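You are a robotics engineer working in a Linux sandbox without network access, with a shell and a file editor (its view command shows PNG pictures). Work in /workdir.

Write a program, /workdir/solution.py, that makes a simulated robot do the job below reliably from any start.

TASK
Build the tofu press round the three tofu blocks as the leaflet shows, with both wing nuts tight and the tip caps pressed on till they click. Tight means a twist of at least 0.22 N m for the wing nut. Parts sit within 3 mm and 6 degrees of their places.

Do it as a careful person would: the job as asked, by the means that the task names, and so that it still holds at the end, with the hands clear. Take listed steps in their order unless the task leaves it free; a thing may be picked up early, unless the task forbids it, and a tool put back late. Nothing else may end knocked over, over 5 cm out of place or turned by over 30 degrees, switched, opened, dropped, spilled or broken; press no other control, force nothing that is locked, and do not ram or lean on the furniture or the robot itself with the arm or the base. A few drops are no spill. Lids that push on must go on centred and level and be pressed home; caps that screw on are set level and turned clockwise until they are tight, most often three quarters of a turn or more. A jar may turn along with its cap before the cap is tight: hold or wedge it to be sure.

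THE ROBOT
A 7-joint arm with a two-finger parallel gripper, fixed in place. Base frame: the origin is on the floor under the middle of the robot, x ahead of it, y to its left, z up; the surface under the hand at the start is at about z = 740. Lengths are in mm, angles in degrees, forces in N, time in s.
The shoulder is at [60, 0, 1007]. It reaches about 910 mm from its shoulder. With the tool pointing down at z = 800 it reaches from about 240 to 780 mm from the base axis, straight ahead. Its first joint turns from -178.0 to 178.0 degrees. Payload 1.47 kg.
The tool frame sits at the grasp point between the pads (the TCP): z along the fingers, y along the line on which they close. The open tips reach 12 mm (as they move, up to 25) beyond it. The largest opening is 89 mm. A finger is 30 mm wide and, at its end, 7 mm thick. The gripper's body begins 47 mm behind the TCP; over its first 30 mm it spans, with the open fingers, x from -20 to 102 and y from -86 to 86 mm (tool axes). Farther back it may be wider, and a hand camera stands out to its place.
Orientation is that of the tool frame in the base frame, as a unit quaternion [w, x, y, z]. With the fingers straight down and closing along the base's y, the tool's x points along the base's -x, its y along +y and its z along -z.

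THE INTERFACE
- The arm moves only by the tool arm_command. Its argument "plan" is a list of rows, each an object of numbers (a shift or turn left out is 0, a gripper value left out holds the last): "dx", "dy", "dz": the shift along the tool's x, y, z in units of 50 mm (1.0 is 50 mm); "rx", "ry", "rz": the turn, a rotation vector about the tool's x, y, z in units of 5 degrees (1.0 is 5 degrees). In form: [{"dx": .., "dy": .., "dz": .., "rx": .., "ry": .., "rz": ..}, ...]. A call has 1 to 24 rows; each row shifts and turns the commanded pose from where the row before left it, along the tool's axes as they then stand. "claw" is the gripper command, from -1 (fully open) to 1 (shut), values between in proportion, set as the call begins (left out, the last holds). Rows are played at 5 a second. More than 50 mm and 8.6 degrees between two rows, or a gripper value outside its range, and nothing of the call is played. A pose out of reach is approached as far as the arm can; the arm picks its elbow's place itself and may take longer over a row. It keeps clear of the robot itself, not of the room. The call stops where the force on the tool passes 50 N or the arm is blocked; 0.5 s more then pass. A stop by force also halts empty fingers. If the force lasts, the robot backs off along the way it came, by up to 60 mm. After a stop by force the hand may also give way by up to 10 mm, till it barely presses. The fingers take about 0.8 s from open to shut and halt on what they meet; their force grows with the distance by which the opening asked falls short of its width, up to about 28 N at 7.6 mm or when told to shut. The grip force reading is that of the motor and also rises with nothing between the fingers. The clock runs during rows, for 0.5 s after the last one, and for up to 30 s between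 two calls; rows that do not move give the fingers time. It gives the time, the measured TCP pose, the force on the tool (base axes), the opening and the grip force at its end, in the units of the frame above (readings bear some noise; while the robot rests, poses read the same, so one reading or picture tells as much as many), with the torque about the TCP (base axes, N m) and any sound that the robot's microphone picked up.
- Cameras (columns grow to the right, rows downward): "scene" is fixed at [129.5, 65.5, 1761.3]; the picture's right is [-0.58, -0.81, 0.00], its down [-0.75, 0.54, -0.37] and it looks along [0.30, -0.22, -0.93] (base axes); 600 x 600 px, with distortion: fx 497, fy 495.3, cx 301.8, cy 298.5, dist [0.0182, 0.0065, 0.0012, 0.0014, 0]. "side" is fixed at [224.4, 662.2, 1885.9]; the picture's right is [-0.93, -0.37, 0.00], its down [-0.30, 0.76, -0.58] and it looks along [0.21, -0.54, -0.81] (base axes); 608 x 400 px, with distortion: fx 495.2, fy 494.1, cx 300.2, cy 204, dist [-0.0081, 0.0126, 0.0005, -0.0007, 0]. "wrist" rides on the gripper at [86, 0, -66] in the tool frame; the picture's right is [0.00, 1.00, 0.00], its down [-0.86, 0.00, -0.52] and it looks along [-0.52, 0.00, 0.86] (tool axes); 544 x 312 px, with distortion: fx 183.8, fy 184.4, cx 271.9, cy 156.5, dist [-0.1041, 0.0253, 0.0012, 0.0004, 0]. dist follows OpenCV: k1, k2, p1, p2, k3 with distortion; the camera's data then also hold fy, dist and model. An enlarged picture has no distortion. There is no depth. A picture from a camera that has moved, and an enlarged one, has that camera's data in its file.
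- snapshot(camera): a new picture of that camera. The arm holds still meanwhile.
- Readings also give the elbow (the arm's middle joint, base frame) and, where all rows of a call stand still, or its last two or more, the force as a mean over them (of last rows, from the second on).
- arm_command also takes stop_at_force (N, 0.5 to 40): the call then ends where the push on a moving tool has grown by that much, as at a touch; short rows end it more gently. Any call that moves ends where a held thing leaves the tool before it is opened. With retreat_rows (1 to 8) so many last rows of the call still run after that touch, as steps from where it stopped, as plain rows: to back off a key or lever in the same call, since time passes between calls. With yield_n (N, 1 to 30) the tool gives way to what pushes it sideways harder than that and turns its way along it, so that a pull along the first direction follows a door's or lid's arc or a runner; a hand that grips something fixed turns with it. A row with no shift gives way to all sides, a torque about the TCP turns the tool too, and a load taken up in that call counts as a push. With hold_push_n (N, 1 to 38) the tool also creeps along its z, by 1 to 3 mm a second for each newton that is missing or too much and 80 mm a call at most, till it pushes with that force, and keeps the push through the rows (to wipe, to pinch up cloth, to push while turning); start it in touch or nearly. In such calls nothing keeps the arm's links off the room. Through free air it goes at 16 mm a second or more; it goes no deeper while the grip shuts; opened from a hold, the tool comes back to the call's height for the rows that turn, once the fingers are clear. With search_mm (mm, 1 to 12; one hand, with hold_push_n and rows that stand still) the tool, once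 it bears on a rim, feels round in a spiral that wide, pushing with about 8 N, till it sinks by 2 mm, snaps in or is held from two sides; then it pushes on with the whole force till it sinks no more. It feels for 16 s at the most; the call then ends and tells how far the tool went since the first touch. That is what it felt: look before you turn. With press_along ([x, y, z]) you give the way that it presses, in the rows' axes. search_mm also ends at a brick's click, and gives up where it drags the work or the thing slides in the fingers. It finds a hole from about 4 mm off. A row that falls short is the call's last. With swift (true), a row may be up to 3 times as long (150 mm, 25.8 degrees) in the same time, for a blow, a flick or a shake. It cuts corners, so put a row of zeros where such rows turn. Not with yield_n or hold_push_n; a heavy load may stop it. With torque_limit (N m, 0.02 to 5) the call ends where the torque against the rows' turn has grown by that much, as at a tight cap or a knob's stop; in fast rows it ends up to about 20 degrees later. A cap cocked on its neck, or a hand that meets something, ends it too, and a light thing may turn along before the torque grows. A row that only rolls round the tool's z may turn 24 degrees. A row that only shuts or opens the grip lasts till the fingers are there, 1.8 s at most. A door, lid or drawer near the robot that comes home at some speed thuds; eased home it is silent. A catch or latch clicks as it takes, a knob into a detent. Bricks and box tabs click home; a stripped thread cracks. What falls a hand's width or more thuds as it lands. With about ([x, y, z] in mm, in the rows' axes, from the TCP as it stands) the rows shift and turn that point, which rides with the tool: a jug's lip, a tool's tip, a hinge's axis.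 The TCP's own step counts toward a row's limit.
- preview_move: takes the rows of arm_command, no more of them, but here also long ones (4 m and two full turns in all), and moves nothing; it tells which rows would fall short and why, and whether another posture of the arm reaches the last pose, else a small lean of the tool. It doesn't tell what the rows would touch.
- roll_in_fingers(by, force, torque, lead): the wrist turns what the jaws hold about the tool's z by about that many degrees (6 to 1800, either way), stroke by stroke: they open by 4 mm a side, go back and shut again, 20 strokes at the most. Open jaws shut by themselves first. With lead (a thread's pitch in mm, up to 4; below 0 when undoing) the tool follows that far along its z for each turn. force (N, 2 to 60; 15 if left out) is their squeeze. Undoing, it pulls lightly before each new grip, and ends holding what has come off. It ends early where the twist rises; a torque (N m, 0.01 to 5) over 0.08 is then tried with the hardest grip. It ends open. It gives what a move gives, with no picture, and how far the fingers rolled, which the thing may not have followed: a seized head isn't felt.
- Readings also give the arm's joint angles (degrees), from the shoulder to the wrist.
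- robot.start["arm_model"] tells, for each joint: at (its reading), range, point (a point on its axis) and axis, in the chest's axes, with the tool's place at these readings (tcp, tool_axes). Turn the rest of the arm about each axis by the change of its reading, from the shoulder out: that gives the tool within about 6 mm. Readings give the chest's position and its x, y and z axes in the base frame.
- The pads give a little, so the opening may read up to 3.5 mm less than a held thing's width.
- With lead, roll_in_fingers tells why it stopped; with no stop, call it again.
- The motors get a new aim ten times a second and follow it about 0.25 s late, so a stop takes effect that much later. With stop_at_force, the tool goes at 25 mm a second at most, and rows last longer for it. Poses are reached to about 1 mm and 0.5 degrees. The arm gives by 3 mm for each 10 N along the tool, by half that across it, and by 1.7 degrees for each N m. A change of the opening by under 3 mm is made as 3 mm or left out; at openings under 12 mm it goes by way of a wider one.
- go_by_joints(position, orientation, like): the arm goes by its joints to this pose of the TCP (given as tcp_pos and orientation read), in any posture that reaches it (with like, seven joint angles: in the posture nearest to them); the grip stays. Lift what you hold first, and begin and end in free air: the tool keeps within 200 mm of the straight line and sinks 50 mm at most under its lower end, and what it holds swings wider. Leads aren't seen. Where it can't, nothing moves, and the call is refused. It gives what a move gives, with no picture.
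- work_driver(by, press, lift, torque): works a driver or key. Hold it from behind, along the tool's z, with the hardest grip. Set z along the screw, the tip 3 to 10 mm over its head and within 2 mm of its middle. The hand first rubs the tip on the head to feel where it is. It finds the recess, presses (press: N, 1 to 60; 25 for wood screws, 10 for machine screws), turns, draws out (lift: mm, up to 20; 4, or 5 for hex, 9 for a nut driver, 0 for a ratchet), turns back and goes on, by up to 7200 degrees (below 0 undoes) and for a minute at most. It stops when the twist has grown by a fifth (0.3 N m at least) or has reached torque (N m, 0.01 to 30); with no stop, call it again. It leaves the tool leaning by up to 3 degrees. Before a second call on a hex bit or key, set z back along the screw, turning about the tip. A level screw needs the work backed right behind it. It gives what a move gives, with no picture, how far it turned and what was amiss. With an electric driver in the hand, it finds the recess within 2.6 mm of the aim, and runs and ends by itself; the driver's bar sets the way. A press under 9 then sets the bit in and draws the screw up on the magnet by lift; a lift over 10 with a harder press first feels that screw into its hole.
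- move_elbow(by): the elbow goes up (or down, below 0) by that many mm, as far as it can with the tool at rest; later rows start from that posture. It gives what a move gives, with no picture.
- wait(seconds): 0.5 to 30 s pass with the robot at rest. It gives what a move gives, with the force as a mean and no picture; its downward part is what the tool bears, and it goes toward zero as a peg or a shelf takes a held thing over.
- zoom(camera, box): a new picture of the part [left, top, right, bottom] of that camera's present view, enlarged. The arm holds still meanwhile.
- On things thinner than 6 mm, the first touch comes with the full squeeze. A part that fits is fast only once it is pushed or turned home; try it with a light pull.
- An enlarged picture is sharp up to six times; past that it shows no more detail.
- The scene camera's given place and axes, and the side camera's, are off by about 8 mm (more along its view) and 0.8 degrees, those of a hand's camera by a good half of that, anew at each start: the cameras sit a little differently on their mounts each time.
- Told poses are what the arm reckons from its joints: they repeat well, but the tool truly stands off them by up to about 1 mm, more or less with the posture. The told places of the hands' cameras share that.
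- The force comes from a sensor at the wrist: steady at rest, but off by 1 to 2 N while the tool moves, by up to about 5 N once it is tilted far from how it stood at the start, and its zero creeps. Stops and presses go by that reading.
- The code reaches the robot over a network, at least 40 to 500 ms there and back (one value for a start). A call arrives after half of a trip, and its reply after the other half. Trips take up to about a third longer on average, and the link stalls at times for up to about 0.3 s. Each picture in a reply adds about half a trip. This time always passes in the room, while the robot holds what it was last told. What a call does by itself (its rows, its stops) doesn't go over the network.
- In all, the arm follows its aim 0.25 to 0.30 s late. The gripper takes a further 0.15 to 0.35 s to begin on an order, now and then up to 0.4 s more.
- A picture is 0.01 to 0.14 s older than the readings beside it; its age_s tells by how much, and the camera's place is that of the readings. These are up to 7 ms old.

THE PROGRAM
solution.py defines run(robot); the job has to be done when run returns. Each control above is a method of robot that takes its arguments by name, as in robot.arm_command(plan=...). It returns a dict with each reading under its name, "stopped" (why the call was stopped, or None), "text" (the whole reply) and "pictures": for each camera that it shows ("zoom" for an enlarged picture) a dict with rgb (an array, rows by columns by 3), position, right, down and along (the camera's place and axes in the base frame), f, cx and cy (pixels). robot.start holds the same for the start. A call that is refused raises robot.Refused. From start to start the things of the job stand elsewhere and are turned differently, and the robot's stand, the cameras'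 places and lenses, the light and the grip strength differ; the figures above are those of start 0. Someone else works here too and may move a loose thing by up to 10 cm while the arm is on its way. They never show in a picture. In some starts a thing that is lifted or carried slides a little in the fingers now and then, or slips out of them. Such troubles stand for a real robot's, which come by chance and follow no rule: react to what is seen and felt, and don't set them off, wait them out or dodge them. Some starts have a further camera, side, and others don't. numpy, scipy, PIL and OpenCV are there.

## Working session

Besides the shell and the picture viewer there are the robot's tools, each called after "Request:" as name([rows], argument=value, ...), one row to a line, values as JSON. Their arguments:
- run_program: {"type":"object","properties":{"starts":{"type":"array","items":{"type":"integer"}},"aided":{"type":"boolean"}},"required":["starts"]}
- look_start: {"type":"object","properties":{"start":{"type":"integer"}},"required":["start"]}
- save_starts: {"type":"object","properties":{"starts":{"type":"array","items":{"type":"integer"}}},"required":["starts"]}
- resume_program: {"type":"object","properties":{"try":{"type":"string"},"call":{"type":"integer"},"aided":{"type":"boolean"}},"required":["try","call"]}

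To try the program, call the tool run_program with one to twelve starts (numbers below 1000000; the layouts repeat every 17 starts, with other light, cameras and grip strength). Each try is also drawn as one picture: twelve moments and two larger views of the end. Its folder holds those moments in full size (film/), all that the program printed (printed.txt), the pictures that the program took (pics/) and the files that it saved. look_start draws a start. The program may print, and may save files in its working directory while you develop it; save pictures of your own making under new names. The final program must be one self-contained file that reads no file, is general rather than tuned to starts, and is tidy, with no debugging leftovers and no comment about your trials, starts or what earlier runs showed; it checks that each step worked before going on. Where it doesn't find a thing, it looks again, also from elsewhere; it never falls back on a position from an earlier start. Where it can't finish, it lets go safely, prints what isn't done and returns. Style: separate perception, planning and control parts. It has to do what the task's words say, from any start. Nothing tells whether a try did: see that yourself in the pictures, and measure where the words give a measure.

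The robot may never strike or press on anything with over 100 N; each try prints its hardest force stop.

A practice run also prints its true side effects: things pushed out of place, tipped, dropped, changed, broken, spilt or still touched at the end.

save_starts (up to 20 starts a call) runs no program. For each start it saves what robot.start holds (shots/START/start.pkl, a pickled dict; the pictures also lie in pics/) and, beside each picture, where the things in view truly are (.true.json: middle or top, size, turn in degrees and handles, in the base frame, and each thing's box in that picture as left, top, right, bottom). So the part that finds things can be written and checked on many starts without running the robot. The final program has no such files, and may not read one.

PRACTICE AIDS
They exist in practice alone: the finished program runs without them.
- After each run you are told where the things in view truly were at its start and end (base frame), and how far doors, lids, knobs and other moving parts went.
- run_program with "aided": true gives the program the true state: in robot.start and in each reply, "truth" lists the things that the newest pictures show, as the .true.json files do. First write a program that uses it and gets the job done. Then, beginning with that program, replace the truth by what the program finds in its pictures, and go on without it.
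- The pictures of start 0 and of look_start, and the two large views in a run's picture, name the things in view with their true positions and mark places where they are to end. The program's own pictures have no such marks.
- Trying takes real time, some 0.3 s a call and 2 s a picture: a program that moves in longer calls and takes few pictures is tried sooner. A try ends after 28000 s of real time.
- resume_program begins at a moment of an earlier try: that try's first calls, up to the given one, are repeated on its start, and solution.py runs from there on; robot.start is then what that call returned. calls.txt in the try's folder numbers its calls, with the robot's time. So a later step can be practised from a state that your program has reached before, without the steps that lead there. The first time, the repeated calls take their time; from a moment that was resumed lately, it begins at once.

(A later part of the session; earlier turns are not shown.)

```bash
cd /workdir && cat src/b_parts.py src/c_fit.py
```

```text
from a_geometry import *  # BUILD-DROP

# ======================================================================================
# Models: the hand, the parts of the press, and where the leaflet puts them
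# ======================================================================================

WIDEST = 88.8
PAD_HALF_WIDTH, PAD_LENGTH = 15.0, 37.0
CAMERA_MOUNT = pose((86.5, 0, -66.6), [[0, -0.856, -0.517], [1, 0, 0], [0, -0.517, 0.856]])

# Heights and distances in the frame of the press, whose origin is the middle of its underside.
FLOOR, POST_X, SHOULDER, POST_TOP = 16.0, 98.0, 100.0, 150.0
WALL_X, WALL_Y, TOFU_PITCH = 58.0, 34.0, 33.0
TOFU_SIZE, THREAD_PITCH, MAT_THICKNESS = np.array([31.0, 50.0, 42.0]), 1.25, 10.0


def tip_depth(opening):
    """How far the finger tips reach beyond the TCP: they swing on links of 55 mm."""
    return np.sqrt(55.0 ** 2 - (opening / 2 - 8.9) ** 2) - 30.2


def gripper_shape(opening, whole=True):
    """The whole hand, or just its fingers, in the tool frame. All but the fingers has some room to spare."""
    return _gripper_shape(round(float(opening)), whole)


@functools.lru_cache(maxsize=None)
def _gripper_shape(opening, whole):
    shape, inner, tip = Shape(8), opening / 2, tip_depth(opening)
    for side in (-1, 1):
        shape.box((-16, side * inner, tip - 38), (16, side * (inner + 6.8), tip))
        shape.box((-8.5, side * (inner + 6), tip - 40), (8.5, side * (inner + 15), tip - 7.5))
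        shape.box((-18, side * min(inner + 2, 25), -50), (18, side * (inner + 21), tip - 38))
        shape.box((-12, side * (inner + 20), -90), (12, side * (58 + 0.75 * inner), tip - 47))
    if whole:
        shape.spacing = 20
        shape.box((-22, -57, -77), (22, 57, -45.5)).box((-56, -18, -116), (-30, 18, -78))
        shape.slab([(-42, -155), (42, -155), (33, -75), (-33, -75)], -57, 57, solid=True)
        shape.slab([(30, -145), (119, -105), (104, -61), (72, -66), (30, -118)], -17, 17, solid=True)
    return shape


def base_shape():
    shape = Shape(6).block((-125, -75, 0), (125, 75, FLOOR))
    for side in (-1, 1):
        shape.box((-125, side * 75, 0), (125, side * 70.3, 20), 0.4, 0.5)
        shape.box((side * 125, -75, 0), (side * 120.3, 75, 20), 0.4, 0.5)
    shape.spacing = 3
    for side in (-1, 1):
        x = side * POST_X
        shape.rod(x, 0, 6.9, FLOOR, SHOULDER, 0.4).ring((x, 0, SHOULDER - 0.4), 6.9, 90, 0, 0.3)
        shape.rod(x, 0, 3.9, SHOULDER, POST_TOP - 1).ring((x, 0, POST_TOP), 3.0, 90, 90)
        shape.rod(side * 40, 0, 2.9, FLOOR, 21).ring((side * 40, 0, 21.5), 2.9, 90, 0, 0.8)
        for y in (-WALL_Y, WALL_Y):
            shape.box((side * 75.6, y - 9.4, FLOOR), (side * 80, y + 9.4, 27), 0.4)
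            for cheek in (-1, 1):
                shape.box((side * 75.6, y + cheek * 5.5, FLOOR), (side * 65.3, y + cheek * 9.4, 27), 0.4)
    return shape


def plate_shape():
    shape = Shape(3).box((-52, -28, -5), (52, 28, 5), 0.3)
    for x, y, face in itertools.product(range(-40, 41, 16), (-16, 0, 16), (-1, 1)):
        shape.ring((x, y, 5 * face), 3.5 if abs(x) == 40 and y == 0 else 1.7, 90 * face, 90 * face, weight=0.5)
    return shape


def tofu_shape(size):
    return Shape(3).box(-size / 2, size / 2, 1.7)


def wall_shape(half_length, slot_x, up):
    """A wall with two slots to half its height, which open upward (up 1) or downward (-1)."""
    inner, outer = slot_x - 5.6, slot_x + 5.6
    half = [(half_length, -30), (half_length, 30), (outer, 30), (outer, -0.4), (inner, -0.4), (inner, 30)]
    outline = half + [(-x, z) for x, z in half[::-1]]
    shape = Shape(3.3).slab([(up * x, up * z) for x, z in outline], -5, 5, 0.4)
    for left, right, top in ((-half_length, half_length, -0.4), (-half_length, -outer, 30),
                             (-inner, inner, 30), (outer, half_length, 30)):
        low, high = sorted((-30 * up, top * up))
        shape.block((left, -5, low), (right, 5, high))
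    return shape


def bar_shape():
    shape = Shape(4).box((-113, -14, -6), (113, 14, 6), 0.4)
    for side, face in itertools.product((-1, 1), repeat=2):
        shape.ring((side * POST_X, 0, 6 * face), 4.7, 90 * face, 90 * face)
    return shape


def washer_shape():
    shape = Shape(2).rod(0, 0, 12.05, -3.5, 3.5).block((-8, -8, -4), (8, 8, 4))
    for face in (-1, 1):
        shape.ring((0, 0, 3.5 * face), 12.05, 90 * face, 0).ring((0, 0, 3.4 * face), 4.45, 90 * face, 90 * face)
    return shape


def nut_shape():
    shape = Shape(1.9).rod(0, 0, 9, -10, 2.2).ring((0, 0, 2.7), 9, 90, 0, 0.6).ring((0, 0, -10), 9, -90, 0, 0.6)
    shape.ring((0, 0, 2.1), 4.3, 90, 90).ring((0, 0, -9.8), 4.3, -90, -90)
    wing = [(8.5, -8), (19.8, -3.8), (20.6, 7.3), (18.6, 9.6), (13.4, 9.9), (8.5, 2.6)]
    for outline in (wing, [(-x, z) for x, z in wing[::-1]]):
        shape.slab(outline, -1.9, 1.9, 0.3, solid=True, skip=[5])
    return shape


def cap_shape():
    """The closed end is chamfered and the open end is sharp; the outline there tells them apart."""
    shape = Shape(2).rod(0, 0, 7.8, -8, 7).block((-4.5, -4.5, 0), (4.5, 4.5, 8))
    shape.ring((0, 0, 7), 7.8, 45, 0).ring((0, 0, 8), 6.5, 90, 45).ring((0, 0, -8), 7.8, -90, 0)
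    return shape.ring((0, 0, 8), 5.8, 90, 90, weight=0.4).ring((0, 0, -8), 5.6, -90, -90, weight=0.4)


def leaflet_shape():
    """The leaflet's board in the plane of x and y, with the prop behind it."""
    return Shape(12).slab([(-150, 0), (-25, -216), (150, 0)], -211, 211, solid=True, skip=[0, 1]).line(
        (-150, -211, 0), (-150, 211, 0), Z, -X).line((150, -211, 0), (150, 211, 0), Z, X)


def rack_shape():
    """The ribs that carry the bar (at -x) and the walls on one of the mats, in that mat's frame."""
    shape = Shape(5).box((-140, -64, 5), (-100, -56, 13)).box((-140, 56, 5), (-100, 64, 13))
    for x, side in itertools.product((-60, 0, 60, 120), (-1, 1)):
        shape.box((x + side * 6, -24, 5), (x + side * 10, 24, 13))
    return shape


@dataclass(eq=False)
class Hold:
    """A way to take a part: the line on which the fingers close, the width, and the face they touch."""

    axis: np.ndarray
    width: float
    face: np.ndarray
    depths: tuple
    offsets: tuple


def flat_hold(axis, width, low, high, depths, offsets):
    return Hold(axis, width, grid(*[spaced(a, b, 1.5) if a < b else [a] for a, b in zip(low, high)]),
                depths, offsets)


@dataclass(eq=False)
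class Kind:
    """A kind of part, in a frame at its middle with z up as it is built in.

    rests: the directions that can point up when it lies on a level face, the handiest first
    leans: the same when it leans on a mat's edge
    levels: the heights above the table on which it usually lies
    entry: from how high above its place it has to go straight down
    grain: the step in which it is searched for
    slides: heights above its place at which it may be let go; it slides down to the first by itself
    """

    name: str
    shape: Shape
    colour: str
    places: list
    holds: list
    rests: tuple
    entry: float
    grain: float
    slides: tuple = (0,)
    leans: tuple = ()
    levels: tuple = (0, MAT_THICKNESS)
    reversible: bool = False
    round: bool = False
    on_post: bool = False

    @property
    def radius(self):
        return float(np.linalg.norm(self.shape.corners, axis=1).max())

    def below(self, rotation):
        """How far the part reaches below its middle when it is turned so."""
        return float(-(self.shape.corners @ rotation[2, :3]).min())

    def righted(self, frame):
        """Of the poses that look alike, the one whose z points up the most."""
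        return frame @ pose(rotation=turn(Y, 180)) if self.reversible and frame[2, 2] < 0 else frame

    def twins(self):
        """The turns that leave the part as it is."""
        flips = [np.eye(3), turn(Y, 180)][:1 + self.reversible]
        return [pose(rotation=turn(Z, a) @ flip) for flip in flips for a in (0, 180)]

    def ups(self, rest):
        """The directions in the part that are as good as a given one."""
        return np.unique([np.round(twin[:3, :3] @ rest, 3) + 0 for twin in self.twins()], axis=0)

    def squared(self, frame):
        """The same pose of a round part, with its y level."""
        return frame @ pose(rotation=turn(Z, heading(frame[2, :3]) * self.round))

    def resting(self, frame):
        """The index of the rest that comes nearest to a pose."""
        return int(np.argmax([(self.ups(rest) @ self.squared(frame)[2, :3]).max() for rest in self.rests]))

    def levelled(self, frame, rank=None):
        """The nearest pose in which the part lies on a level face, in the rest with a given index or in any."""
        ups = self.ups(self.rests[self.resting(frame) if rank is None else rank]) @ self.squared(frame)[:3, :3].T
        return pose(frame[:3, 3], turn_between(ups[ups[:, 2].argmax()], Z) @ frame[:3, :3])

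    def mismatch(self, frame, other):
        """How far (mm) the part's surface lies apart in two poses, at the most."""
        if self.round:
            tilt = angle_between(frame[:3, 2], other[:3, 2])
            angle = min(tilt, 180 - tilt) if self.reversible else tilt
        else:
            angle = min(gap(frame @ twin, other)[1] for twin in self.twins())
        return gap(frame, other)[0] + self.radius * np.radians(angle)

    def error(self, frame, goal):
        """How far a pose is from a goal or from one that looks alike: (mm, degrees)."""
        if self.reversible and frame[:3, 2] @ goal[:3, 2] < 0:
            frame = frame @ pose(rotation=turn(Y, 180))
        if self.on_post:
            return gap(frame, goal)[0], angle_between(frame[:3, 2], goal[:3, 2])
        return min(gap(frame @ pose(rotation=turn(Z, a)), goal) for a in (0, 180))


def on_posts(height):
    return [pose((side * POST_X, 0, height)) for side in (-1, 1)]


PLATE = Kind("drain plate", plate_shape(), "white", [pose((0, 0, FLOOR + 5))],
             [flat_hold(Y, 56, (-52, 0, -5), (52, 0, 5), (8.3, 7, 5.5), (0, 8, 16, 22, 28, 36))],
             rests=(Z,), entry=13, grain=5, reversible=True)
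TOFU = Kind("tofu block", tofu_shape(TOFU_SIZE), "cream",
            [pose((x, 0, FLOOR + 31)) for x in (0, -TOFU_PITCH, TOFU_PITCH)],
            [flat_hold(Y, 50, (-15, 0, -20), (15, 0, 20), (32, 26, 20), (0, 4, 8)),
             flat_hold(X, 31, (0, -24, -20), (0, 24, 20), (32, 26, 20), (0, 6, 12)),
             flat_hold(Z, 42, (-15, -24, 0), (15, 24, 0), (32, 26, 20), (0, 6, 12))],
            rests=(Z, X, Y), entry=46, grain=4.5, leans=((0.35, 0, 0.94), (0, 0.25, 0.97)), reversible=True)
LONG_WALL = Kind("long wall", wall_shape(75, WALL_X, 1), "wood",
                 [pose((0, side * WALL_Y, FLOOR + 30)) for side in (-1, 1)],
                 [flat_hold(Y, 10, (-52, 0, 0), (52, 0, 30), (20, 12, 8), (0, 8, 16, 26, 38)),
                  flat_hold(Z, 60, (-75, -5, 0), (75, 5, 0), (45, 30, 8.3), (0, 8, 25, 45, 60))],
                 rests=(Z, X, Y), entry=56, grain=5, slides=(0, 2.2, 4, 6))
SHORT_WALL = Kind("short wall", wall_shape(51, WALL_Y, -1), "dark wood",
                  [pose((side * WALL_X, 0, FLOOR + 30), turn(Z, 90)) for side in (-1, 1)],
                  [flat_hold(Y, 10, (-51, 0, 0), (51, 0, 30), (20, 12, 8), (0, 9, 19, 30, 38)),
                   flat_hold(Z, 60, (-51, -5, 0), (51, 5, 0), (30, 20, 8.3), (0, 8, 22, 36))],
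                  rests=(Z, X, Y), entry=64, grain=5, slides=(0, 5, 10, 14, 16))
BLOCK = Kind("press block", Shape(4).box((-52, -28, -16), (52, 28, -5.5), 0.5).box((-45, -11, -5.5), (45, 11, 16), 0.6),
             "wood", [pose((0, 0, FLOOR + 68))],
             [flat_hold(Y, 22, (-45, 0, -5), (45, 0, 16), (17, 13, 9), (0, 8, 16, 24, 32)),
              flat_hold(Y, 56, (-52, 0, -16), (52, 0, -6), (30, 18, 9), (0, 11, 24, 38)),
              flat_hold(Z, 10.5, (-52, 14, -10.75), (52, 28, -10.75), (13, 9), (0, 15, 30)),
              flat_hold(Z, 32, (-45, -11, 0), (45, 11, 0), (22, 14, 9), (0, 15, 30))],
             rests=(Z, (0, 0.785, -0.62), (0.951, 0, -0.31), -Z), entry=13, grain=6)
BAR = Kind("cross bar", bar_shape(), "steel", [pose((0, 0, SHOULDER + 6))],
           [flat_hold(Y, 28, (-80, 0, -6), (80, 0, 6), (10, 8, 6, 4.5), (0, 12, 24, 40, 60)),
            flat_hold(Z, 12, (-80, -14, 0), (80, 14, 0), (16, 11, 7), (0, 12, 24, 40, 60))],
           rests=(Z, Y), entry=55, grain=7, leans=((0, 0.45, 0.9),), levels=(0, 10, 18), reversible=True)
WASHER = Kind("nylon washer", washer_shape(), "white", on_posts(SHOULDER + 16),
              [flat_hold(Y, 24, (0, 0, -3), (0, 0, 3), (5.6, 4.5, 3.2, 2), (0, 4, 7, 10))],
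              rests=(Z, X), entry=43, grain=2.5, slides=(0, 3, 8, 16, 24), leans=((0.68, 0, 0.73),),
              reversible=True, round=True, on_post=True)
NUT = Kind("wing nut", nut_shape(), "brass", on_posts(SHOULDER + 30),
           [flat_hold(X, 41.1, (0, 0, -3), (0, 0, 7.5), (13, 10, 7, 4, 2), (0, 4, 7, 10)),
            flat_hold(Y, 18, (0, 0, -9), (0, 0, 2), (10, 7.5, 4), (0, 4, 8)),
            flat_hold(Z, 20, (-12, 0, 0), (12, 0, 0), (7, 4), (0,))],
           rests=(Z, Y, (0, 0.74, -0.67), -Z), entry=35, grain=3, slides=(8, 13, 18),
           leans=((0.5, 0, 0.87), (0, 0.5, 0.87)), on_post=True)
CAP = Kind("tip cap", cap_shape(), "black", on_posts(POST_TOP - 0.5),
           [flat_hold(Y, 16, (0, 0, -7), (0, 0, 6.5), (11, 9, 6.5, 4.5, 2.5), (0, 4, 7, 10)),
            flat_hold(Z, 16, (-5, -5, 0), (5, 5, 0), (11, 8, 5), (0, 4, 8))],
           rests=(Z, X, -Z), entry=14, grain=2.5, slides=(1,), round=True, on_post=True)

LEAFLET_ORDER = (PLATE, TOFU, LONG_WALL, SHORT_WALL, BLOCK, BAR, WASHER, NUT, CAP)
BASE = Kind("base", base_shape(), "slate", [], [], rests=(Z,), entry=0, grain=9)
MAT = Kind("mat", Shape(10).box((-160, -125, -5), (160, 125, 5), 0.5), "mat", [], [], rests=(Z,), entry=0, grain=12)
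LEAFLET = Kind("leaflet", leaflet_shape(), "paper", [], [], rests=((0.866, 0, 0.5),), entry=0, grain=18)
from b_parts import *  # BUILD-DROP

# ======================================================================================
# Perception: pictures, and fitting a shape to their edges
# ======================================================================================


class View:
    """A pinhole picture from the wrist camera, with the pose of the tool that took it."""

    def __init__(self, rgb, focal, centre, tool, mount, opening, tint=np.zeros(3)):
        self.rgb, self.focal, self.centre = rgb, float(focal), np.asarray(centre, float)
        self.tool, self.mount, self.opening, self.tint = tool, mount, opening, tint
        self.screens = [(gripper_shape(opening, whole=False), tool)]
        self.tone = cv2.GaussianBlur(np.sqrt(rgb.astype(np.float32) + 6.0) * 16.0, (0, 0), 0.8)
        self.cache = {}

    @property
    def camera(self):
        return self.tool @ self.mount

    def project(self, points):
        """Pixels and depths of points in the base frame."""
        camera = self.camera
        local = (np.asarray(points, float) - camera[:3, 3]) @ camera[:3, :3]
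        depth = np.maximum(local[..., 2], 1.0)
        return self.focal * local[..., :2] / depth[..., None] + self.centre, depth

    def rays(self, pixels):
        flat = (np.asarray(pixels, float) - self.centre) / self.focal
        return unit(np.concatenate([flat, np.ones(flat.shape[:-1] + (1,))], -1)) @ self.camera[:3, :3].T

    def on_level(self, pixels, height):
        """Where the rays of these pixels meet a level plane."""
        eye, rays = self.camera[:3, 3], self.rays(pixels)
        return eye + rays * ((height - eye[2]) / np.minimum(rays[..., 2:], -1e-3))

    def contains(self, pixels, margin=2):
        rows, columns = self.rgb.shape[:2]
        return ((pixels >= margin) & (pixels < [columns - 1 - margin, rows - 1 - margin])).all(-1)

    def colours(self, pixels):
        """Redness, yellowness and brightness (as logarithms) at pixels, measured from those of the mats."""
        red, green, blue = np.moveaxis(2 * np.log(sample(self.tone, pixels) / 16), -1, 0)
        return np.stack([red - green, green - blue, green], -1) - self.tint

    def shows(self, points):
        """Which points lie in the picture and behind none of the known screens."""
        shown = self.contains(self.project(points)[0])
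        for shape, frame in self.screens:
            back = inverse(frame)
            shown[shown] = ~shape.hides(apply(back, self.camera[:3, 3]), apply(back, points[shown]))
        return shown


def sample(image, pixels):
    """An image's values at pixels of any array shape."""
    flat = pixels.reshape(-1, 2).astype(np.float32)
    padded = np.zeros((len(flat) // 1024 + 1, 1024, 2), np.float32)
    padded.reshape(-1, 2)[:len(flat)] = flat
    values = cv2.remap(image, padded, None, cv2.INTER_LINEAR, borderMode=cv2.BORDER_REPLICATE)
    return values.reshape((-1,) + image.shape[2:])[:len(flat)].reshape(pixels.shape[:-1] + image.shape[2:])


class EdgeMatch:
    """The visible edge samples of a placed shape in one view, each with the picture's edge near it."""

    HALF_CONTRAST = 4.0

    def __init__(self, shape, frame, view, reach):
        camera = view.camera
        local, tangent, out, weight, outline = shape.seen_from(apply(inverse(frame), camera[:3, 3]))
        shown = view.shows(apply(frame, local))
        self.share = weight[shown].sum() / max(weight.sum(), 1e-6)
        self.points, self.weight, self.outline = apply(frame, local[shown]), weight[shown], outline[shown]
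        self.pixels, depth = view.project(self.points)
        self.scale = depth / view.focal
        along = unit(view.project(self.points + 0.1 * tangent[shown] @ frame[:3, :3].T)[0] - self.pixels)
        outward = view.project(self.points + 0.1 * out[shown] @ frame[:3, :3].T)[0] - self.pixels
        self.normals = along[:, ::-1] * [1, -1]
        self.normals *= np.where((self.normals * outward).sum(1) < 0, -1, 1)[:, None]
        slant = -(self.normals * (self.pixels - view.centre)).sum(1) / view.focal
        self.slopes = np.column_stack([self.normals, slant]) @ camera[:3, :3].T
        self.offsets = self.support = np.zeros(len(self.points))
        if len(self.points):
            self._search(view, along, max(reach / np.median(self.scale), 1.5))

    def _search(self, view, along, reach):
        """Finds for each sample the clearest edge within reach (pixels) across it."""
        steps = np.arange(-int(reach * 1.5) - 3, int(reach * 1.5) + 4)
        line = self.pixels[:, None] + steps[:, None] * self.normals[:, None]
        profile = sum(sample(view.tone, line + shift * along[:, None]) for shift in (-1.5, 0, 1.5)) / 3
        slope = np.linalg.norm(profile[:, 2:] - profile[:, :-2], axis=2) / (2 * np.sqrt(3))
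        before, here, after = slope[:, :-2], slope[:, 1:-1], slope[:, 2:]
        place = steps[2:-2] + np.clip((after - before) / (2 * (2 * here - before - after) + 1e-6), -0.5, 0.5)
        clear = np.maximum(here - 0.8, 0)
        merit = (here >= before) * (here > after) * np.exp(-0.5 * (place / reach) ** 2)
        best = np.argmax(merit * clear / (clear + 3 * self.HALF_CONTRAST), 1)
        pick = np.arange(len(best)), best
        self.offsets = place[pick] * self.scale
        self.support = (merit * clear / (clear + self.HALF_CONTRAST))[pick]

    def trust(self, spread):
        """Robust weights of the samples, given how far (mm) they may still be off."""
        spread = np.maximum(spread, 0.7 * self.scale)
        return self.weight * self.support / (1 + (self.offsets / spread) ** 2) / spread ** 2

    def jacobian(self, pivot):
        """How the samples move across their edges as the shape shifts and turns about a pivot."""
        return np.hstack([self.slopes, np.cross(self.points - pivot, self.slopes)])


def stiffness(shift, tilt, rotation=None):
    """The weight matrix of a prior: standard deviations in mm and degrees along a frame's axes."""
    spread = np.concatenate([np.broadcast_to(shift, 3), np.radians(np.broadcast_to(tilt, 3))])
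    axes = np.kron(np.eye(2), np.eye(3) if rotation is None else rotation)
    return axes @ np.diag(1 / spread ** 2) @ axes.T


@dataclass
class Fit:
    """A pose with how well the pictures' edges and its looks bear it out (0 to 1)."""

    frame: np.ndarray
    edges: float
    matches: list = field(default_factory=list, repr=False)
    looks: float = 1.0

    @property
    def score(self):
        return self.edges * self.looks


def fit_shape(shape, frame, views, reaches=(3, 2, 1.2, 0.8, 0.5, 0.4), prior=None, play=0.08):
    """Moves a shape till its edges lie on those of the views.

    The prior is a pose and its stiffness. Each view may shift a little (play), as the arm's own
    idea of its pose is not exact.
    """
    anchor, hold = prior or (frame, stiffness(10, 15))
    count = len(views)
    shifts = np.zeros((count, 3))
    for reach in reaches:
        matches = [EdgeMatch(shape, shifted(frame, s), view, reach) for s, view in zip(shifts, views)]
        jacobians = [match.jacobian(frame[:3, 3]) for match in matches]
        for spread in (reach, reach / 2, reach / 3):
            matrix = np.diag(np.r_[np.zeros(6), np.full(3 * count, (play if count > 1 else 1e-3) ** -2)])
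            matrix[:6, :6] = hold
            pull = matrix @ np.concatenate([offset(frame, anchor), -shifts.ravel()])
            for i, (match, jacobian) in enumerate(zip(matches, jacobians)):
                columns = np.r_[0:6, 6 + 3 * i:9 + 3 * i]
                rows = np.hstack([jacobian, match.slopes])
                weighted = rows.T * match.trust(spread)
                matrix[np.ix_(columns, columns)] += weighted @ rows
                pull[columns] += weighted @ match.offsets
            step = np.linalg.solve(matrix, pull)
            frame, shifts = nudged(frame, step), shifts + step[6:].reshape(-1, 3)
            for match, jacobian, shift in zip(matches, jacobians, step[6:].reshape(-1, 3)):
                match.offsets = match.offsets - jacobian @ step[:6] - match.slopes @ shift
    matches = [EdgeMatch(shape, shifted(frame, s), view, 0.4) for s, view in zip(shifts, views)]
    weight = sum(match.weight.sum() for match in matches)
    return Fit(frame, float(sum(match.weight @ match.support for match in matches) / (weight + 3)), matches)
```

```bash
cd /workdir && cat src/i_hands.py src/j_job.py
```

```text
from h_search import *  # BUILD-DROP

# ======================================================================================
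# The job: handling one part
# ======================================================================================


class Fitter:
    """Takes, carries, fits and fastens one part at a time."""

    TIGHT = 0.3
    SOFT_STEP = 3.1

    def __init__(self, arm, world, scout):
        self.arm, self.world, self.scout = arm, world, scout
        self.part = self.grasp = self.closed_at = None

    def _close(self, kind, width):
        """Shuts the fingers on a part; on tofu in short steps, which leave no dent. Returns whether they hold it."""
        arm = self.arm
        if kind is not TOFU:
            arm.grip(0)
            return width - 4.5 < arm.opening < width + 5
        for tightest in 0.942 * width - np.array([1.0, 2.5]):
            for opening in np.arange(tightest, max(arm.opening - 3.5, width + 3), self.SOFT_STEP)[:6][::-1]:
                arm.grip(opening)
                if opening < width:
                    self._await_calm(opening)
            if arm.squeeze > 1:
                return True
        return False

    def _await_calm(self, opening):
        """Waits till the fingers have stopped swinging round the opening asked."""
        calm = 0
        for _ in range(12):
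            self.arm.rest()
            calm = calm + 1 if abs(self.arm.opening - opening) < 1.5 and self.arm.squeeze < 6 else 0
            if calm == 2:
                return

    def holds_something(self):
        return self.arm.squeeze > 0.45 and self.arm.opening > 2.5

    def _regard(self, proof=0.15):
        """Looks at how the held part sits in the fingers."""
        self.arm.rest()
        self.part.frame = self.arm.tool @ self.grasp.load
        if not self.holds_something() or abs(self.arm.opening - self.closed_at) > 3:
            raise Setback(f"the {self.part.kind.name} has slipped")
        fit = self.scout.held(self.part, self.grasp.load, proof)
        if fit.edges > FAIR:
            self.grasp = Grasp(fit.frame, self.grasp.width)
        self.part.frame = self.arm.tool @ self.grasp.load

    def _carry(self, frame):
        for _ in range(3):
            arrived = self.arm.carry(self.world, frame @ inverse(self.grasp.load), self.part, self.grasp.load)
            self._regard()
            if arrived:
                return
        raise Setback(f"the {self.part.kind.name} can't be carried")

    def lift(self):
        """Raises the held part straight up, out of the press if it is in there."""
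        arm, kind = self.arm, self.part.kind
        frame, rise = arm.tool @ self.grasp.load, LIFT
        if self.world.over_base(frame):
            rise = max(10, (self.world.base @ kind.places[0])[2, 3] + kind.entry + 4 - frame[2, 3])
        goal = shifted(arm.aim, rise * Z)
        if arm.move(goal, speed=50):
            arm.move(goal, speed=25, stop_at_force=15)

    def pick(self, part, views, plan):
        arm = self.arm
        tool, grasp, opening = plan
        before = tool @ pose(-grasp.standoff(part.kind) * Z)
        arm.grip(opening)
        arm.travel(self.world, before)
        arm.rest()
        frame = self.scout.glance(part, views)
        self.world.grasps_tried.append(tool)
        if frame is None:
            raise Setback(f"the {part.kind.name} has moved")
        tool, part.frame = shifted(tool, frame[:3, 3] - part.frame[:3, 3]), frame
        arm.approach(tool, 4)
        if gap(arm.tool, tool)[0] > 2.5 or not self._close(part.kind, grasp.width):
            arm.grip(opening)
            arm.clear_off(before)
            part.misses += 1
            raise Setback(f"the fingers missed the {part.kind.name}")
        self.part, self.closed_at = part, min(arm.opening, grasp.width)
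        self.grasp = Grasp(shifted(grasp.load, (inverse(arm.tool) @ tool)[:3, 3] * [1, 0, 1]), grasp.width)
        self.lift()
        self._regard()

    def let_go(self):
        arm, part, grasp = self.arm, self.part, self.grasp
        part.frame, self.part = arm.tool @ grasp.load, None
        arm.grip(max(grasp.width, arm.opening) + RELEASE - 1)
        arm.clear_off(arm.aim @ pose(-max(grasp.standoff(part.kind), 35) * Z))

    def set_down(self):
        """Puts the held part on a free spot, as near to upright as the hand can."""
        part, kind, planner = self.part, self.part.kind, GraspPlanner(self.world, self.part, margin=0)
        for rank in range(len(kind.rests)):
            frame = planner.staging(self.grasp, rank)
            if frame is not None:
                break
        else:
            raise Setback(f"there is no room to set down the {kind.name}")
        self.closed_at = self.arm.opening
        self._carry(shifted(frame, LIFT * Z))
        self.arm.approach(frame @ inverse(self.grasp.load), 2.5)
        self.let_go()
        level = kind.levelled(part.frame, rank)
        level[2, 3] = self.world.ground(level[:3, 3]) + kind.below(level)
        part.frame = kind.righted(level)

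    def _feel_in(self, tool, height, tries):
        """Lowers the held part to a tool pose; where it stands on a rim, it tries again along a spiral.

        Returns how far above that pose it ends.
        """
        arm, centre, count = self.arm, tool, 0
        touch = 2 if self.part.kind is TOFU else 3
        for _ in range(tries):
            goal = shifted(centre, turn(Z, 137.5 * count) @ X * 0.45 * np.sqrt(count))
            if count:
                arm.move(shifted(arm.aim, 3 * Z), shifted(goal, (height + 3) * Z), speed=20)
            arm.move(goal, speed=7, stop_at_force=touch)
            before, height = height, arm.tool[2, 3] - tool[2, 3]
            if height < 1.8 or not self.holds_something():
                break
            centre, count = (goal, 1) if height < before - 3 else (centre, count + 1)
        return height

    def insert(self, frame, place):
        """Puts the held part into the press, at a pose in or above its place, and lets it go."""
        arm, world, part, kind = self.arm, self.world, self.part, self.part.kind
        seat, planner = inverse(world.base) @ frame, GraspPlanner(world, part, margin=-1)
        height = kind.entry + 2 - (seat[2, 3] - place[2, 3])
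        self._carry(shifted(frame, height * Z))
        for tries in (4, 9, 14):
            base = self.scout.check_base(part, self.grasp.load)
            if base is None:
                raise Setback("the base has moved")
            world.set_base(base)
            tool = base @ seat @ inverse(self.grasp.load)
            if not planner.has_room(tool, self.grasp.width, self.grasp.width + RELEASE):
                raise Setback(f"the {kind.name} has slid in the fingers")
            if tries == 4:
                arm.settle_at(shifted(tool, height * Z), apply(self.grasp.load, kind.shape.corners))
            else:
                arm.move(shifted(tool, height * Z), speed=20)
            height = self._feel_in(tool, height, tries)
            if height < 1.8 or not self.holds_something():
                self.let_go()
                part.place, part.frame = place, base @ pose(place[:3, 3], seat[:3, :3])
                return
            height += 4
            arm.move(shifted(arm.aim, 4 * Z), speed=20)
            self._regard(proof=0.4 / tries)
        raise Setback(f"the {kind.name} does not go in")

    def tighten(self, part):
        """Runs a wing nut down in half turns, pushing on its wings. Returns whether it has taken the full twist."""
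        arm, world = self.arm, self.world
        plan = GraspPlanner(world, part).wrench()
        if plan is None:
            raise Setback("the hand has no room to turn the wing nut")
        tool, stroke = plan
        end, proud = tool @ pose(rotation=turn(Z, stroke)), max(part.frame[2, 3] - (world.base @ part.place)[2, 3], 0)
        load, sunk, tight = inverse(tool) @ part.frame, THREAD_PITCH * stroke / 360, False

        def at(short):
            return end @ pose(min(sunk - THREAD_PITCH * short / 360, proud) * Z, turn(Z, -short))

        arm.grip(FORK)
        arm.travel(world, shifted(tool, 30 * Z))
        arm.rest()
        idle = [arm.twist]
        for _ in range(20):
            if arm.move(at(stroke), speed=20, stop_at_force=4):
                above = arm.tool[2, 3] - at(stroke)[2, 3]
                if above > 2.5:
                    break
                end = shifted(end, (max(above, 0) + 0.7) * Z)
                arm.move(shifted(at(stroke), 2 * Z), at(stroke), speed=20)
            idle.append(arm.twist)
            seated = arm.move(at(stroke / 2), at(0), spin=60 if sunk < proud - 1.5 else 25, torque_limit=0.12)
            tight = bool(seated) and self._twist_home(np.median(idle))
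            back = arm.aim @ pose(rotation=turn(Z, -FORK_PLAY))
            part.frame = back @ load
            arm.clear_off(back, shifted(back, 9 * Z))
            if seated:
                break
            arm.move(*[arm.aim @ pose(rotation=turn(Z, -angle)) for angle in (90, 180)], spin=115)
            stroke, sunk = 180 + FORK_PLAY, sunk + THREAD_PITCH / 2
        arm.move(shifted(arm.aim, 30 * Z))
        return tight

    def _twist_home(self, idle):
        """Turns on in small steps till the twist, read at rest, is that of a tight nut."""
        arm = self.arm
        for _ in range(30):
            arm.move(arm.aim @ pose(rotation=turn(Z, 1.5)), spin=10)
            if arm.twist - idle >= self.TIGHT:
                arm.rest()
                if arm.twist - idle >= self.TIGHT:
                    return True
        return False

    def press(self, part, most):
        """Pushes a part down with the shut fingers, harder and harder, till it clicks or the force is the most allowed."""
        arm = self.arm
        tool = GraspPlanner(self.world, part).push()
        if tool is None:
            raise Setback(f"the hand has no room to press on the {part.kind.name}")
        arm.grip(0)
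        arm.travel(self.world, shifted(tool, 15 * Z))
        arm.rest()
        idle, proud = arm.force, part.frame[2, 3] - (self.world.base @ part.place)[2, 3]
        arm.move(shifted(tool, -(proud + 3) * Z), speed=7, stop_at_force=3)
        for _ in range(30):
            push = arm.force - idle
            if arm.clicked or push[2] > most or arm.tool[2, 3] < tool[2, 3] - proud - 8:
                break
            arm.move(shifted(arm.aim, 0.1 * push * [1, 1, 0] - 1.2 * Z), speed=7)
        arm.move(shifted(arm.aim, 15 * Z), shifted(tool, 30 * Z), speed=40)
from i_hands import *  # BUILD-DROP

# ======================================================================================
# The job: the steps of the leaflet
# ======================================================================================


class Builder:
    """Builds one part after another into the press, and checks each before it goes on."""

    TABLE_HEIGHT = 740.0
    ATTEMPTS = 14
    NEAR, NEAR_ENOUGH = (2.2, 4.0), (2.7, 5.0)

    def __init__(self, robot):
        self.arm = Arm(robot)
        self.world = World(Kinematics(robot.start), self.TABLE_HEIGHT)
        self.scout = Scout(self.arm, self.world)
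        self.fitter = Fitter(self.arm, self.world, self.scout)
        self.lost_at, self.base_checked, self.tofu_checked = None, True, False

    def survey(self):
        """Looks round, first where the scene camera points."""
        scene = self.arm.robot.start["pictures"]["scene"]
        eye, along = np.array(scene["position"]), np.array(scene["along"])
        self.scout.survey(heading(self.world.kinematics.outward(eye + along * (self.TABLE_HEIGHT - eye[2]) / along[2])))
        self.lost_at = self.world.base[:3, 3]

    def _lose(self, part):
        self.world.parts.remove(part)
        self.lost_at = part.frame[:3, 3]

    def _put_in(self, part, place):
        """Takes a loose part and puts it in its place, or else sets it down so that it can be taken better."""
        world, fitter, kind = self.world, self.fitter, part.kind
        views = part.misses < 2 and self.scout.inspect(part)
        if not views:
            self._lose(part)
            raise Setback(f"the {kind.name} has moved")
        if any(self._is_at(part, place, height, self.NEAR) for height in ((0, 2, 4) if kind is NUT else (0,))):
            part.place = place
            return
        plan = GraspPlanner(world, part).pick(place)
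        if plan is None:
            raise Setback(f"the {kind.name} is out of the hand's reach")
        self.arm.sounds = ""
        fitter.pick(part, views, plan)
        for margin in (1.8, 0):
            frame = GraspPlanner(world, part, margin).insertion(fitter.grasp, place)
            if frame is not None:
                return fitter.insert(frame, place)
        fitter.set_down()
        raise Setback(f"the {kind.name} needs another grip")

    def _is_at(self, part, place, height, limits):
        return bool(np.less(part.kind.error(part.frame, shifted(self.world.base @ place, height * Z)), limits).all())

    def _sits(self, part, height=0, limits=NEAR):
        """Whether a part is seen at its place, or by the given height above it."""
        frame = self.scout.examine(part)
        if frame is None:
            return False
        part.frame = frame
        return self._is_at(part, part.place, height, limits)

    def _make_fast(self, part):
        """Turns or presses a part home if it needs that. Returns whether it is home."""
        kind, fitter = part.kind, self.fitter
        if kind is NUT:
            return self._sits(part, 5, (7, 8)) and fitter.tighten(part) and self._sits(part)
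        if kind is CAP:
            if not self.arm.clicked and self._sits(part, CAP.slides[0]):
                fitter.press(part, 42)
            return self._sits(part) and self.arm.clicked
        if self._sits(part):
            return True
        shift = offset(self.world.base @ part.place, part.frame)
        if kind is TOFU or kind.on_post or shift[2] < 1 or np.linalg.norm(shift[:2]) > 1.5:
            return False
        fitter.press(part, 6)
        return self._sits(part)

    def _build_in(self, kind, place):
        world = self.world
        part = min(world.loose(kind), key=lambda part: (not world.over_base(part.frame), gap(part.frame, world.column[1])[0]))
        try:
            self._put_in(part, place)
            if not self._make_fast(part):
                raise Setback(f"the {kind.name} is not home")
        except Setback:
            part.place, self.base_checked = None, not world.over_base(part.frame)
            self.tofu_checked &= gap(part.frame, world.base)[0] > 220
            raise

    def _check_tofu(self):
        """Looks at the tofu blocks once more before the walls shut them in."""
        for part in self.world.parts:
            if part.kind is TOFU and not self._sits(part, limits=self.NEAR_ENOUGH):
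                part.place = None
        self.tofu_checked = not self.world.loose(TOFU)

    def open_places(self):
        """The kinds and places that still lack a part, in the leaflet's order."""
        return [(kind, place) for kind in LEAFLET_ORDER for place in kind.places
                if not any(part.place is place for part in self.world.parts)]

    def build(self):
        world, setbacks = self.world, collections.Counter()
        while self.open_places():
            kind, place = self.open_places()[0]
            if not self.base_checked:
                self.scout.find_base_again()
                self.base_checked = True
            elif world.missing(kind):
                self.scout.search(kind, self.lost_at, place)
            elif kind is LONG_WALL and not (self.tofu_checked or any(world.over_base(part.frame) for part in world.loose(kind))):
                self._check_tofu()
            else:
                try:
                    self._build_in(kind, place)
                except Setback:
                    setbacks[id(place)] += 1
                    if setbacks[id(place)] == self.ATTEMPTS:
                        raise
                    self.free_hand()

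    def free_hand(self):
        """Sets down what the fingers still hold, or notes that it has fallen."""
        fitter, part = self.fitter, self.fitter.part
        if part is None:
            return
        fitter.lift()
        if fitter.holds_something():
            try:
                return fitter.set_down()
            except Setback:
                self.arm.move(shifted(self.arm.aim, (self.world.table - self.arm.aim[2, 3]) * Z), speed=15, stop_at_force=2.5)
                return fitter.let_go()
        fitter.part = None
        self._lose(part)

    def withdraw(self):
        """Takes the open hand up and away from the press."""
        arm, world = self.arm, self.world
        outward = world.kinematics.outward(arm.tool[:3, 3])
        position = np.append((world.kinematics.shoulder + 400 * outward)[:2], world.table + 330)
        try:
            arm.travel(world, pose(position, pointing_down(heading(outward))))
        except Setback:
            arm.move(shifted(arm.aim, 80 * Z), speed=25, stop_at_force=10)
        arm.grip(WIDEST)


def run(robot):
    builder = Builder(robot)
    try:
        builder.survey()
        builder.build()
        print("The press is built: both wing nuts are tight and both caps have clicked on.")
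    except (Setback, robot.Refused) as trouble:
        print(f"Stopped: {trouble}. Not built in: {', '.join(kind.name for kind, _ in builder.open_places())}.")
        builder.free_hand()
    builder.withdraw()
```

```bash
cd /workdir && cat tools/dev.py tools/devsol.py; cat /tmp/c.py; ls runs | tail -20; cat tools/sb.py
```

```text
"""Development hooks: log every robot call and key step to log.txt, keep views and checkpoints."""
import os
os.environ['OMP_NUM_THREADS']=os.environ['OPENBLAS_NUM_THREADS']='1'
import sys,pickle,time,traceback
sys.path.insert(0,'/workdir/src')
import j_job,h_search,g_control,d_detect
from j_job import *
cv2.setNumThreads(1)
np.set_printoptions(suppress=True,linewidth=200,precision=2)
KINDS={k.name:k for k in LEAFLET_ORDER+(BASE,MAT,LEAFLET)}
T0=time.time(); F=None; FROM=[None]; N=[0]; B=[None]; VIEWS=[]; TRUTH=set()
def log(*a): print(*a,file=F,flush=True)
def P(f): return f"({f[0,3]:.1f} {f[1,3]:.1f} {f[2,3]:.1f} y{heading(f[:3,0]):.1f} t{angle_between(f[:3,2],Z*np.sign(f[2,2]+1e-9)):.1f}{'v' if f[2,2]<0 else ''})"
def D(a,b): d=inverse(a)@b; return f"d{d[:3,3]} r{turn_vector(d)}"
def nm(shape): return next((n for n,k in KINDS.items() if k.shape is shape),None)
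def pack(v): return (cv2.imencode('.png',v.rgb)[1],v.focal,v.centre,v.tool,v.mount,v.opening,v.tint,[(nm(s),f) for s,f in v.screens[1:]])
def unpack(t):
    v=View(cv2.imdecode(t[0],1),*t[1:7]); v.screens+=[(KINDS[n].shape,f) for n,f in t[7] if n]; return v
def state():
    w=B[0].world; c=B[0].scout.camera
    return dict(table=w.table,base=w.base,mats=[f for _,f in w.mats],fix=[(nm(s),f) for s,f in w.fixtures],parts=[(p.kind.name,p.frame.copy(),p.place) for p in w.parts],mount=c.mount,tint=c.tint,told=(c.told_mount,c.told_shift),lost=B[0].lost_at,checked=B[0].tofu_checked,tried=list(w.grasps_tried))
def restore(w,s):
    w.table,w.base=s['table'],s['base']; w.mats=[(MAT.shape,f) for f in s['mats']]; w.fixtures=[(KINDS[n].shape if n else rack_shape(),f) for n,f in s['fix']]
    w.parts=[Part(KINDS[n],f,None if p is None else next(q for q in KINDS[n].places if gap(p,q)[0]<8)) for n,f,p in s['parts']]
def record(tag,**k):
    with open('rec.pkl','ab') as f: pickle.dump(dict(tag=tag,call=N[0],views=[pack(v) for v in VIEWS],truth=set(TRUTH),**k),f)
    VIEWS.clear(); TRUTH.clear()
def records(d):
    with open(d+'/rec.pkl','rb') as f:
        while True:
            try: yield pickle.load(f)
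            except (EOFError,pickle.UnpicklingError): return
class Spy:
    def __init__(s,r): s.r=r; s.start=r.start if 'arm_model' in r.start and 'wrist' in r.start['pictures'] else {**pickle.load(open('/workdir/runs/'+FROM[0]+'/start.pkl','rb')),**{k:v for k,v in r.start.items() if k!='pictures'}}; pickle.dump(dict(s.start),open('start.pkl','wb')); s.Refused=r.Refused
    def __getattr__(s,n):
        def call(**k):
            N[0]+=1
            if time.time()-T0>4200: raise RuntimeError('dev time limit')
            try: l=getattr(s.r,n)(**k)
            except s.r.Refused as e: log(f'  #{N[0]} {n} REFUSED',str(e)[:150],np.round(k.get('like',0))); raise
            for t in (l.get('truth') or []) if n=='zoom' else []:
                if isinstance(t,dict) and 'centre' in t: TRUTH.add((t['name'],tuple(t['centre'])))
            if n!='zoom':
                o={a:round(b,2) for a,b in k.items() if isinstance(b,(int,float)) and a!='seconds'}
                snd=[f'{a}={b}' for a,b in l.items() if 'sound' in a or 'hear' in a]
                log(f"  #{N[0]} {n[:3]}{len(k.get('plan',''))or''} {o or ''} t{l['clock']:.0f} {l['tcp_pos']} F{l.get('mean force',l['wrist_force'])} T{l['torque'][2]} w{l['grip_width']} g{l['grasp_force']} {'STOP '+l['stopped'][:130] if l['stopped'] else ''} {snd or ''}".replace(', ',','))
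            return l
        return call
def hook(cls,name,after,before=lambda *a,**k:None):
    f=getattr(cls,name)
    def g(*a,**k):
        t=time.process_time(); b=before(*a,**k); r=f(*a,**k); after(r,b,time.process_time()-t,*a,**k); return r
    setattr(cls,name,g)
def install():
    hook(h_search,'find',lambda r,b,t,kind,*a,**k: (r or t>2) and log(f' find {kind.name}',*[f'{P(f.frame)}{f.score:.2f}' for f in r],f'{t:.0f}s'))
    hook(h_search,'calibrate',lambda r,b,t,*a: log(f' calib {r[0].edges:.2f}',P(r[0].frame),D(CAMERA_MOUNT,r[1])),lambda v,f,*a:(VIEWS.__setitem__(slice(None),v),record('calib',frame=f)))
    hook(h_search,'polished',lambda r,b,t,kind,f,*a: log(f' inspect {kind.name} {r.score:.2f}',P(r.frame),f'moved {kind.mismatch(f,r.frame):.1f}'))
    hook(Scout,'_collect',lambda r,b,t,s,v,c,*a: (log(f' collect {t:.0f}s'),VIEWS.__setitem__(slice(None),v),record('collect',centres=c,state=b)),lambda *a,**k:state())
    hook(Scout,'_patch_views',lambda r,b,t,s,c,*a: B[0].lost_at is not None and record('patch',centre=c,state=state()))
    hook(Camera,'align',lambda r,b,t,s,v: log(' align',D(CAMERA_MOUNT,s.told_mount),s.told_shift,'res',np.array([gap(s._tool_at(p),t)[0] for t,p in s.readings])))
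    hook(Arm,'carry',lambda r,b,t,s,w,g,*a: log(' carried',r,np.round(s.joints)))
    hook(Camera,'view',lambda r,*a,**k: VIEWS.append(r))
    hook(Scout,'inspect',lambda r,b,t,s,p: record('inspect',kind=p.kind.name,before=b,frame=p.frame,state=state()),lambda s,p:p.frame)
    hook(Scout,'glance',lambda r,b,t,s,p,v: (log(' glance',None if r is None else D(p.frame,r)),record('glance',kind=p.kind.name,frame=p.frame)))
    hook(Scout,'held',lambda r,b,t,s,p,l,*a: (log(f' held {p.kind.name} {r.edges:.2f} d{r.frame[:3,3]-l[:3,3]} r{turn_vector(r.frame@inverse(l))} {t:.1f}s'),record('held',kind=p.kind.name,load=l,frame=r.frame)))
    hook(Scout,'check_base',lambda r,b,t,s,*a: (log(' base',r is not None and D(b,r)),record('base',before=b,frame=r)),lambda s,*a:s.world.base)
    E=[]; hook(h_search,'fit_shape',lambda r,*a,**k: E.append(r.edges))
    hook(Scout,'examine',lambda r,b,t,s,p: (log(f' examine {p.kind.name} {max(E):.2f}',r is not None and f'd{(inverse(s.world.base)@r)[:3,3]-p.place[:3,3]} a{p.kind.error(r,s.world.base@p.place)[1]:.1f}'),record('examine',kind=p.kind.name,before=b,frame=b if r is None else r,place=p.place,state=state())),lambda s,p:(E.clear(),p.frame)[1])
    hook(GraspPlanner,'pick',lambda r,b,t,s,pl: log(f' plan {s.kind.name}',r and f"{P(r[0])} load{r[1].load[:3,3]} w{r[1].width} open{r[2]:.0f}",f'{t:.1f}s'))
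    hook(Builder,'_build_in',lambda *a,**k:None,lambda s,kind,place: (log(f'== {kind.name} {place[:2,3]}'),record('step',kind=kind.name,state=state())))
    hook(Scout,'search',lambda *a,**k:None,lambda s,kind,near,*a: (log(f'== search {kind.name} {near}'),record('step',kind=kind.name,state=state())))
    hook(Builder,'__init__',lambda r,b,t,s,*a: B.__setitem__(0,s))
    hook(Arm,'settle_at',lambda r,b,t,s,g,*a,**k: log(' settle',D(g,s.tool)))
    hook(Fitter,'_feel_in',lambda r,b,t,s,tool,*a: log(f' feel {s.part.kind.name} h{r:.1f} calls {N[0]-b} at',apply(inverse(s.world.base)@s.arm.tool,s.grasp.load[:3,3]),'aim',apply(inverse(s.world.base)@tool,s.grasp.load[:3,3])),lambda *a:N[0])
    hook(Fitter,'tighten',lambda r,*a: log(' tight',r))
    hook(WayPlanner,'corners',lambda r,b,t,s,j,g: r is None and (log(' noway',np.round(j),P(g)),record('noway',joints=j,goal=g,state=state())))
    hook(h_search,'plan_view',lambda r,b,t,w,tg,*a,**k: r is None and log(' noview',tg))
    hook(h_search,'follow',lambda r,b,t,sh,f,*a: log(f' follow {r.edges:.2f}',D(f,r.frame)))
    def init(s,*a): Exception.__init__(s,*a); log(' SETBACK',*a)
    Setback.__init__=init
def main(robot,body=None):
    global F
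    F=open('log.txt','w'); install(); t0=time.time()
    try: (body or j_job.run)(Spy(robot))
    except Exception: log(traceback.format_exc()); print(traceback.format_exc()[-300:])
    print('real',round(time.time()-t0),'cpu',round(time.process_time()),'calls',N[0],'MB',__import__('resource').getrusage(0).ru_maxrss//1024)
def resumed(d,call,then=None):
    FROM[0]=d
    rec=next(r for r in records('/workdir/runs/'+d) if r['tag']=='step' and r['call']==call)
    def body(robot):
        N[0]=call; b=Builder(robot); s=rec['state']; restore(b.world,s); c=b.scout.camera; c.mount,c.tint,(c.told_mount,c.told_shift)=s['mount'],s['tint'],s['told']
        b.lost_at,b.tofu_checked,b.world.grasps_tried=s.get('lost',b.world.base[:3,3]),s.get('checked',True),s.get('tried',[])
        if then: return then(b)
        b.build()
    return body
def dropper(seed,names=None,share=(0.05,1),every=True):
    """Practice only: opens the fingers once per place during the carry to the press."""
    rng=np.random.default_rng(seed); done=set(); carry=Arm.carry
    def dropping(s,world,goal,part,load):
        kind,place=B[0].open_places()[0]; key=id(place) if every else kind.name
        if key in done or not world.over_base(goal@load) or (names and kind.name[:2] not in names): return carry(s,world,goal,part,load)
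        done.add(key); pl=WayPlanner(world,s.opening,part,load); path=pl.low_path(s.joints,s._way(pl,goal))
        n=max(1,int(round(rng.uniform(*share)*len(path)))); w=s.opening
        if n>3: s.move(*path[:n-3],speed=150,spin=40,settle=0)
        s.move(*path[max(n-3,0):n],speed=150,spin=40,claw=1-2*(w+8)/WIDEST); s.grip(w-4 if kind is TOFU else 0)
        log(' DROP',kind.name,n,len(path),np.round(apply(inverse(world.base)@s.tool,load[:3,3]))); return False
    Arm.carry=dropping
def keep_going(b):
    """Practice only: where a place fails, skip it."""
    skip=set(); op=b.open_places; b.open_places=lambda:[s for s in op() if id(s[1]) not in skip]
    while b.open_places():
        try: b.build()
        except Setback as e:
            k,p=b.open_places()[0]; log(' SETBACK FAILED',k.name); print('FAILED',k.name,N[0],e); b.free_hand()
            skip|={id(p) for p in k.places}
            if k in (PLATE,TOFU,LONG_WALL,SHORT_WALL,BLOCK,BAR) and any(b.world.over_base(q.frame) for q in b.world.loose(k)): return
def full(robot):
    b=Builder(robot); b.survey(); keep_going(b)
import sys; sys.path.insert(0,'/workdir/tools')
import dev
def run(robot): dev.main(robot)
import sys,glob; sys.path.insert(0,'/workdir/tools')
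from dev import *
for d in sorted(glob.glob('/workdir/runs/02[1358]*'))[int(sys.argv[1])::2]:
    o=[d[-3:]]; got=set(); pl=None
    for r in records(d):
        t=r['tag']
        if t in got: continue
        if t=='step':
            got.add(t); s=r['state']; o.append(f"mount{(inverse(CAMERA_MOUNT)@s['mount'])[:3,3].round(1)} z{s['base'][2,3]:.1f}")
        if t=='inspect':
            got.add(t); vs=[unpack(v) for v in r['views'][-2:]]; f=fit_shape(PLATE.shape,r['frame'],vs,(1.5,1,.6,.4,.4)); o.append(f"insp z{f.frame[2,3]-r['frame'][2,3]:+.1f} sc"+','.join(f"{100*(np.linalg.norm(fit_shape(PLATE.shape,f.frame,[v],(1,.6,.4,.4),(f.frame,stiffness(10,.05))).frame[:3,3]-v.camera[:3,3])/np.linalg.norm(f.frame[:3,3]-v.camera[:3,3])-1):+.1f}" for v in vs))
        if t=='held':
            got.add(t); v=unpack(r['views'][-1]); a=v.tool@r['load']; f=fit_shape(PLATE.shape,a,[v],(2,1.5,1,.6,.4,.4),(a,stiffness(10,.1))); o.append(f"held{((inverse(v.tool)@f.frame)[:3,3]-r['load'][:3,3]).round(1)}")
        if t=='base':
            v=unpack(r['views'][-1]); a=r['before']; f=max((fit_shape(BASE.shape,shifted(a,z*Z),[v],(2,1.5,1,.6,.4,.4),(a,stiffness(10,.1))) for z in (-2,0,2)),key=lambda f:f.edges); o.append(f"base{(v.tool[:3,:3].T@(f.frame-a)[:3,3]).round(1)} {f.edges:.2f}"); break
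    print(' '.join(' '.join(o).split()).replace('[ ','['),flush=True)
022_start112
023_start114
023_start115
023_start116
023_start117
023_start118
024_start119
024_start120
025_start120
025_start121
025_start122
025_start123
026_start122
027_start0
028_start124
028_start125
028_start126
028_start127
028_start128
028_start129
import sys,re,glob
AB=[('needs another grip','stage'),('has slipped','slip'),('has moved','moved'),('fingers missed the','miss'),("is out of the hand's reach",'reach'),('has slid in the fingers','slid'),('does not go in','stuck'),('is not home','nothome'),('was not found','lost'),('there is no clear way','noway'),('arm fell short','short'),('there is no room to set down the','noroom')]
NM={'drain plate':'P','tofu block':'T','long wall':'L','short wall':'S','press block':'B','cross bar':'X','nylon washer':'W','wing nut':'N','tip cap':'C'}
for d in sorted(glob.glob(f'/workdir/runs/{sys.argv[1]}*')):
    n=0; ev=[]; kind=None; shown=None; drop=False
    for l in open(d+'/log.txt'):
        t=None
        if l.startswith('  #'):
            n=int(l[3:].split()[0])
            if 'crack' in l: t='CRACK'
            elif 'STOP' in l and not re.search('changed by as much|torque grew|left the tool',l): t='STOP'
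            elif 'REFUSED' in l: t='refused'
        elif l.startswith('== '): kind=next(v for k,v in NM.items() if k in l)
        elif l.startswith(' DROP'): t='DROP'+','.join(re.findall(r'-?\d+',l.split('[')[1])); drop=True
        elif l.startswith(' SETBACK'):
            t=next((b for a,b in AB if a in l),l[9:40].strip())
            if 'base' in l: t='base'+t
            if t=='slip' and drop: t=None; drop=False
        elif 'Traceback' in l: t='CRASH'
        if t:
            if kind!=shown: ev.append([f'|{kind}',0,'']); shown=kind
            if ev and ev[-1][0]==t: ev[-1][1]+=1
            else: ev.append([t,1,n])
    print(d.split('/')[-1].replace('start',''),' '.join(f'{t}{"@" if c else ""}{n}'+(f'x{c}' if c>1 else '') for t,c,n in ev)[:int(sys.argv[2]) if len(sys.argv)>2 else 700])
```

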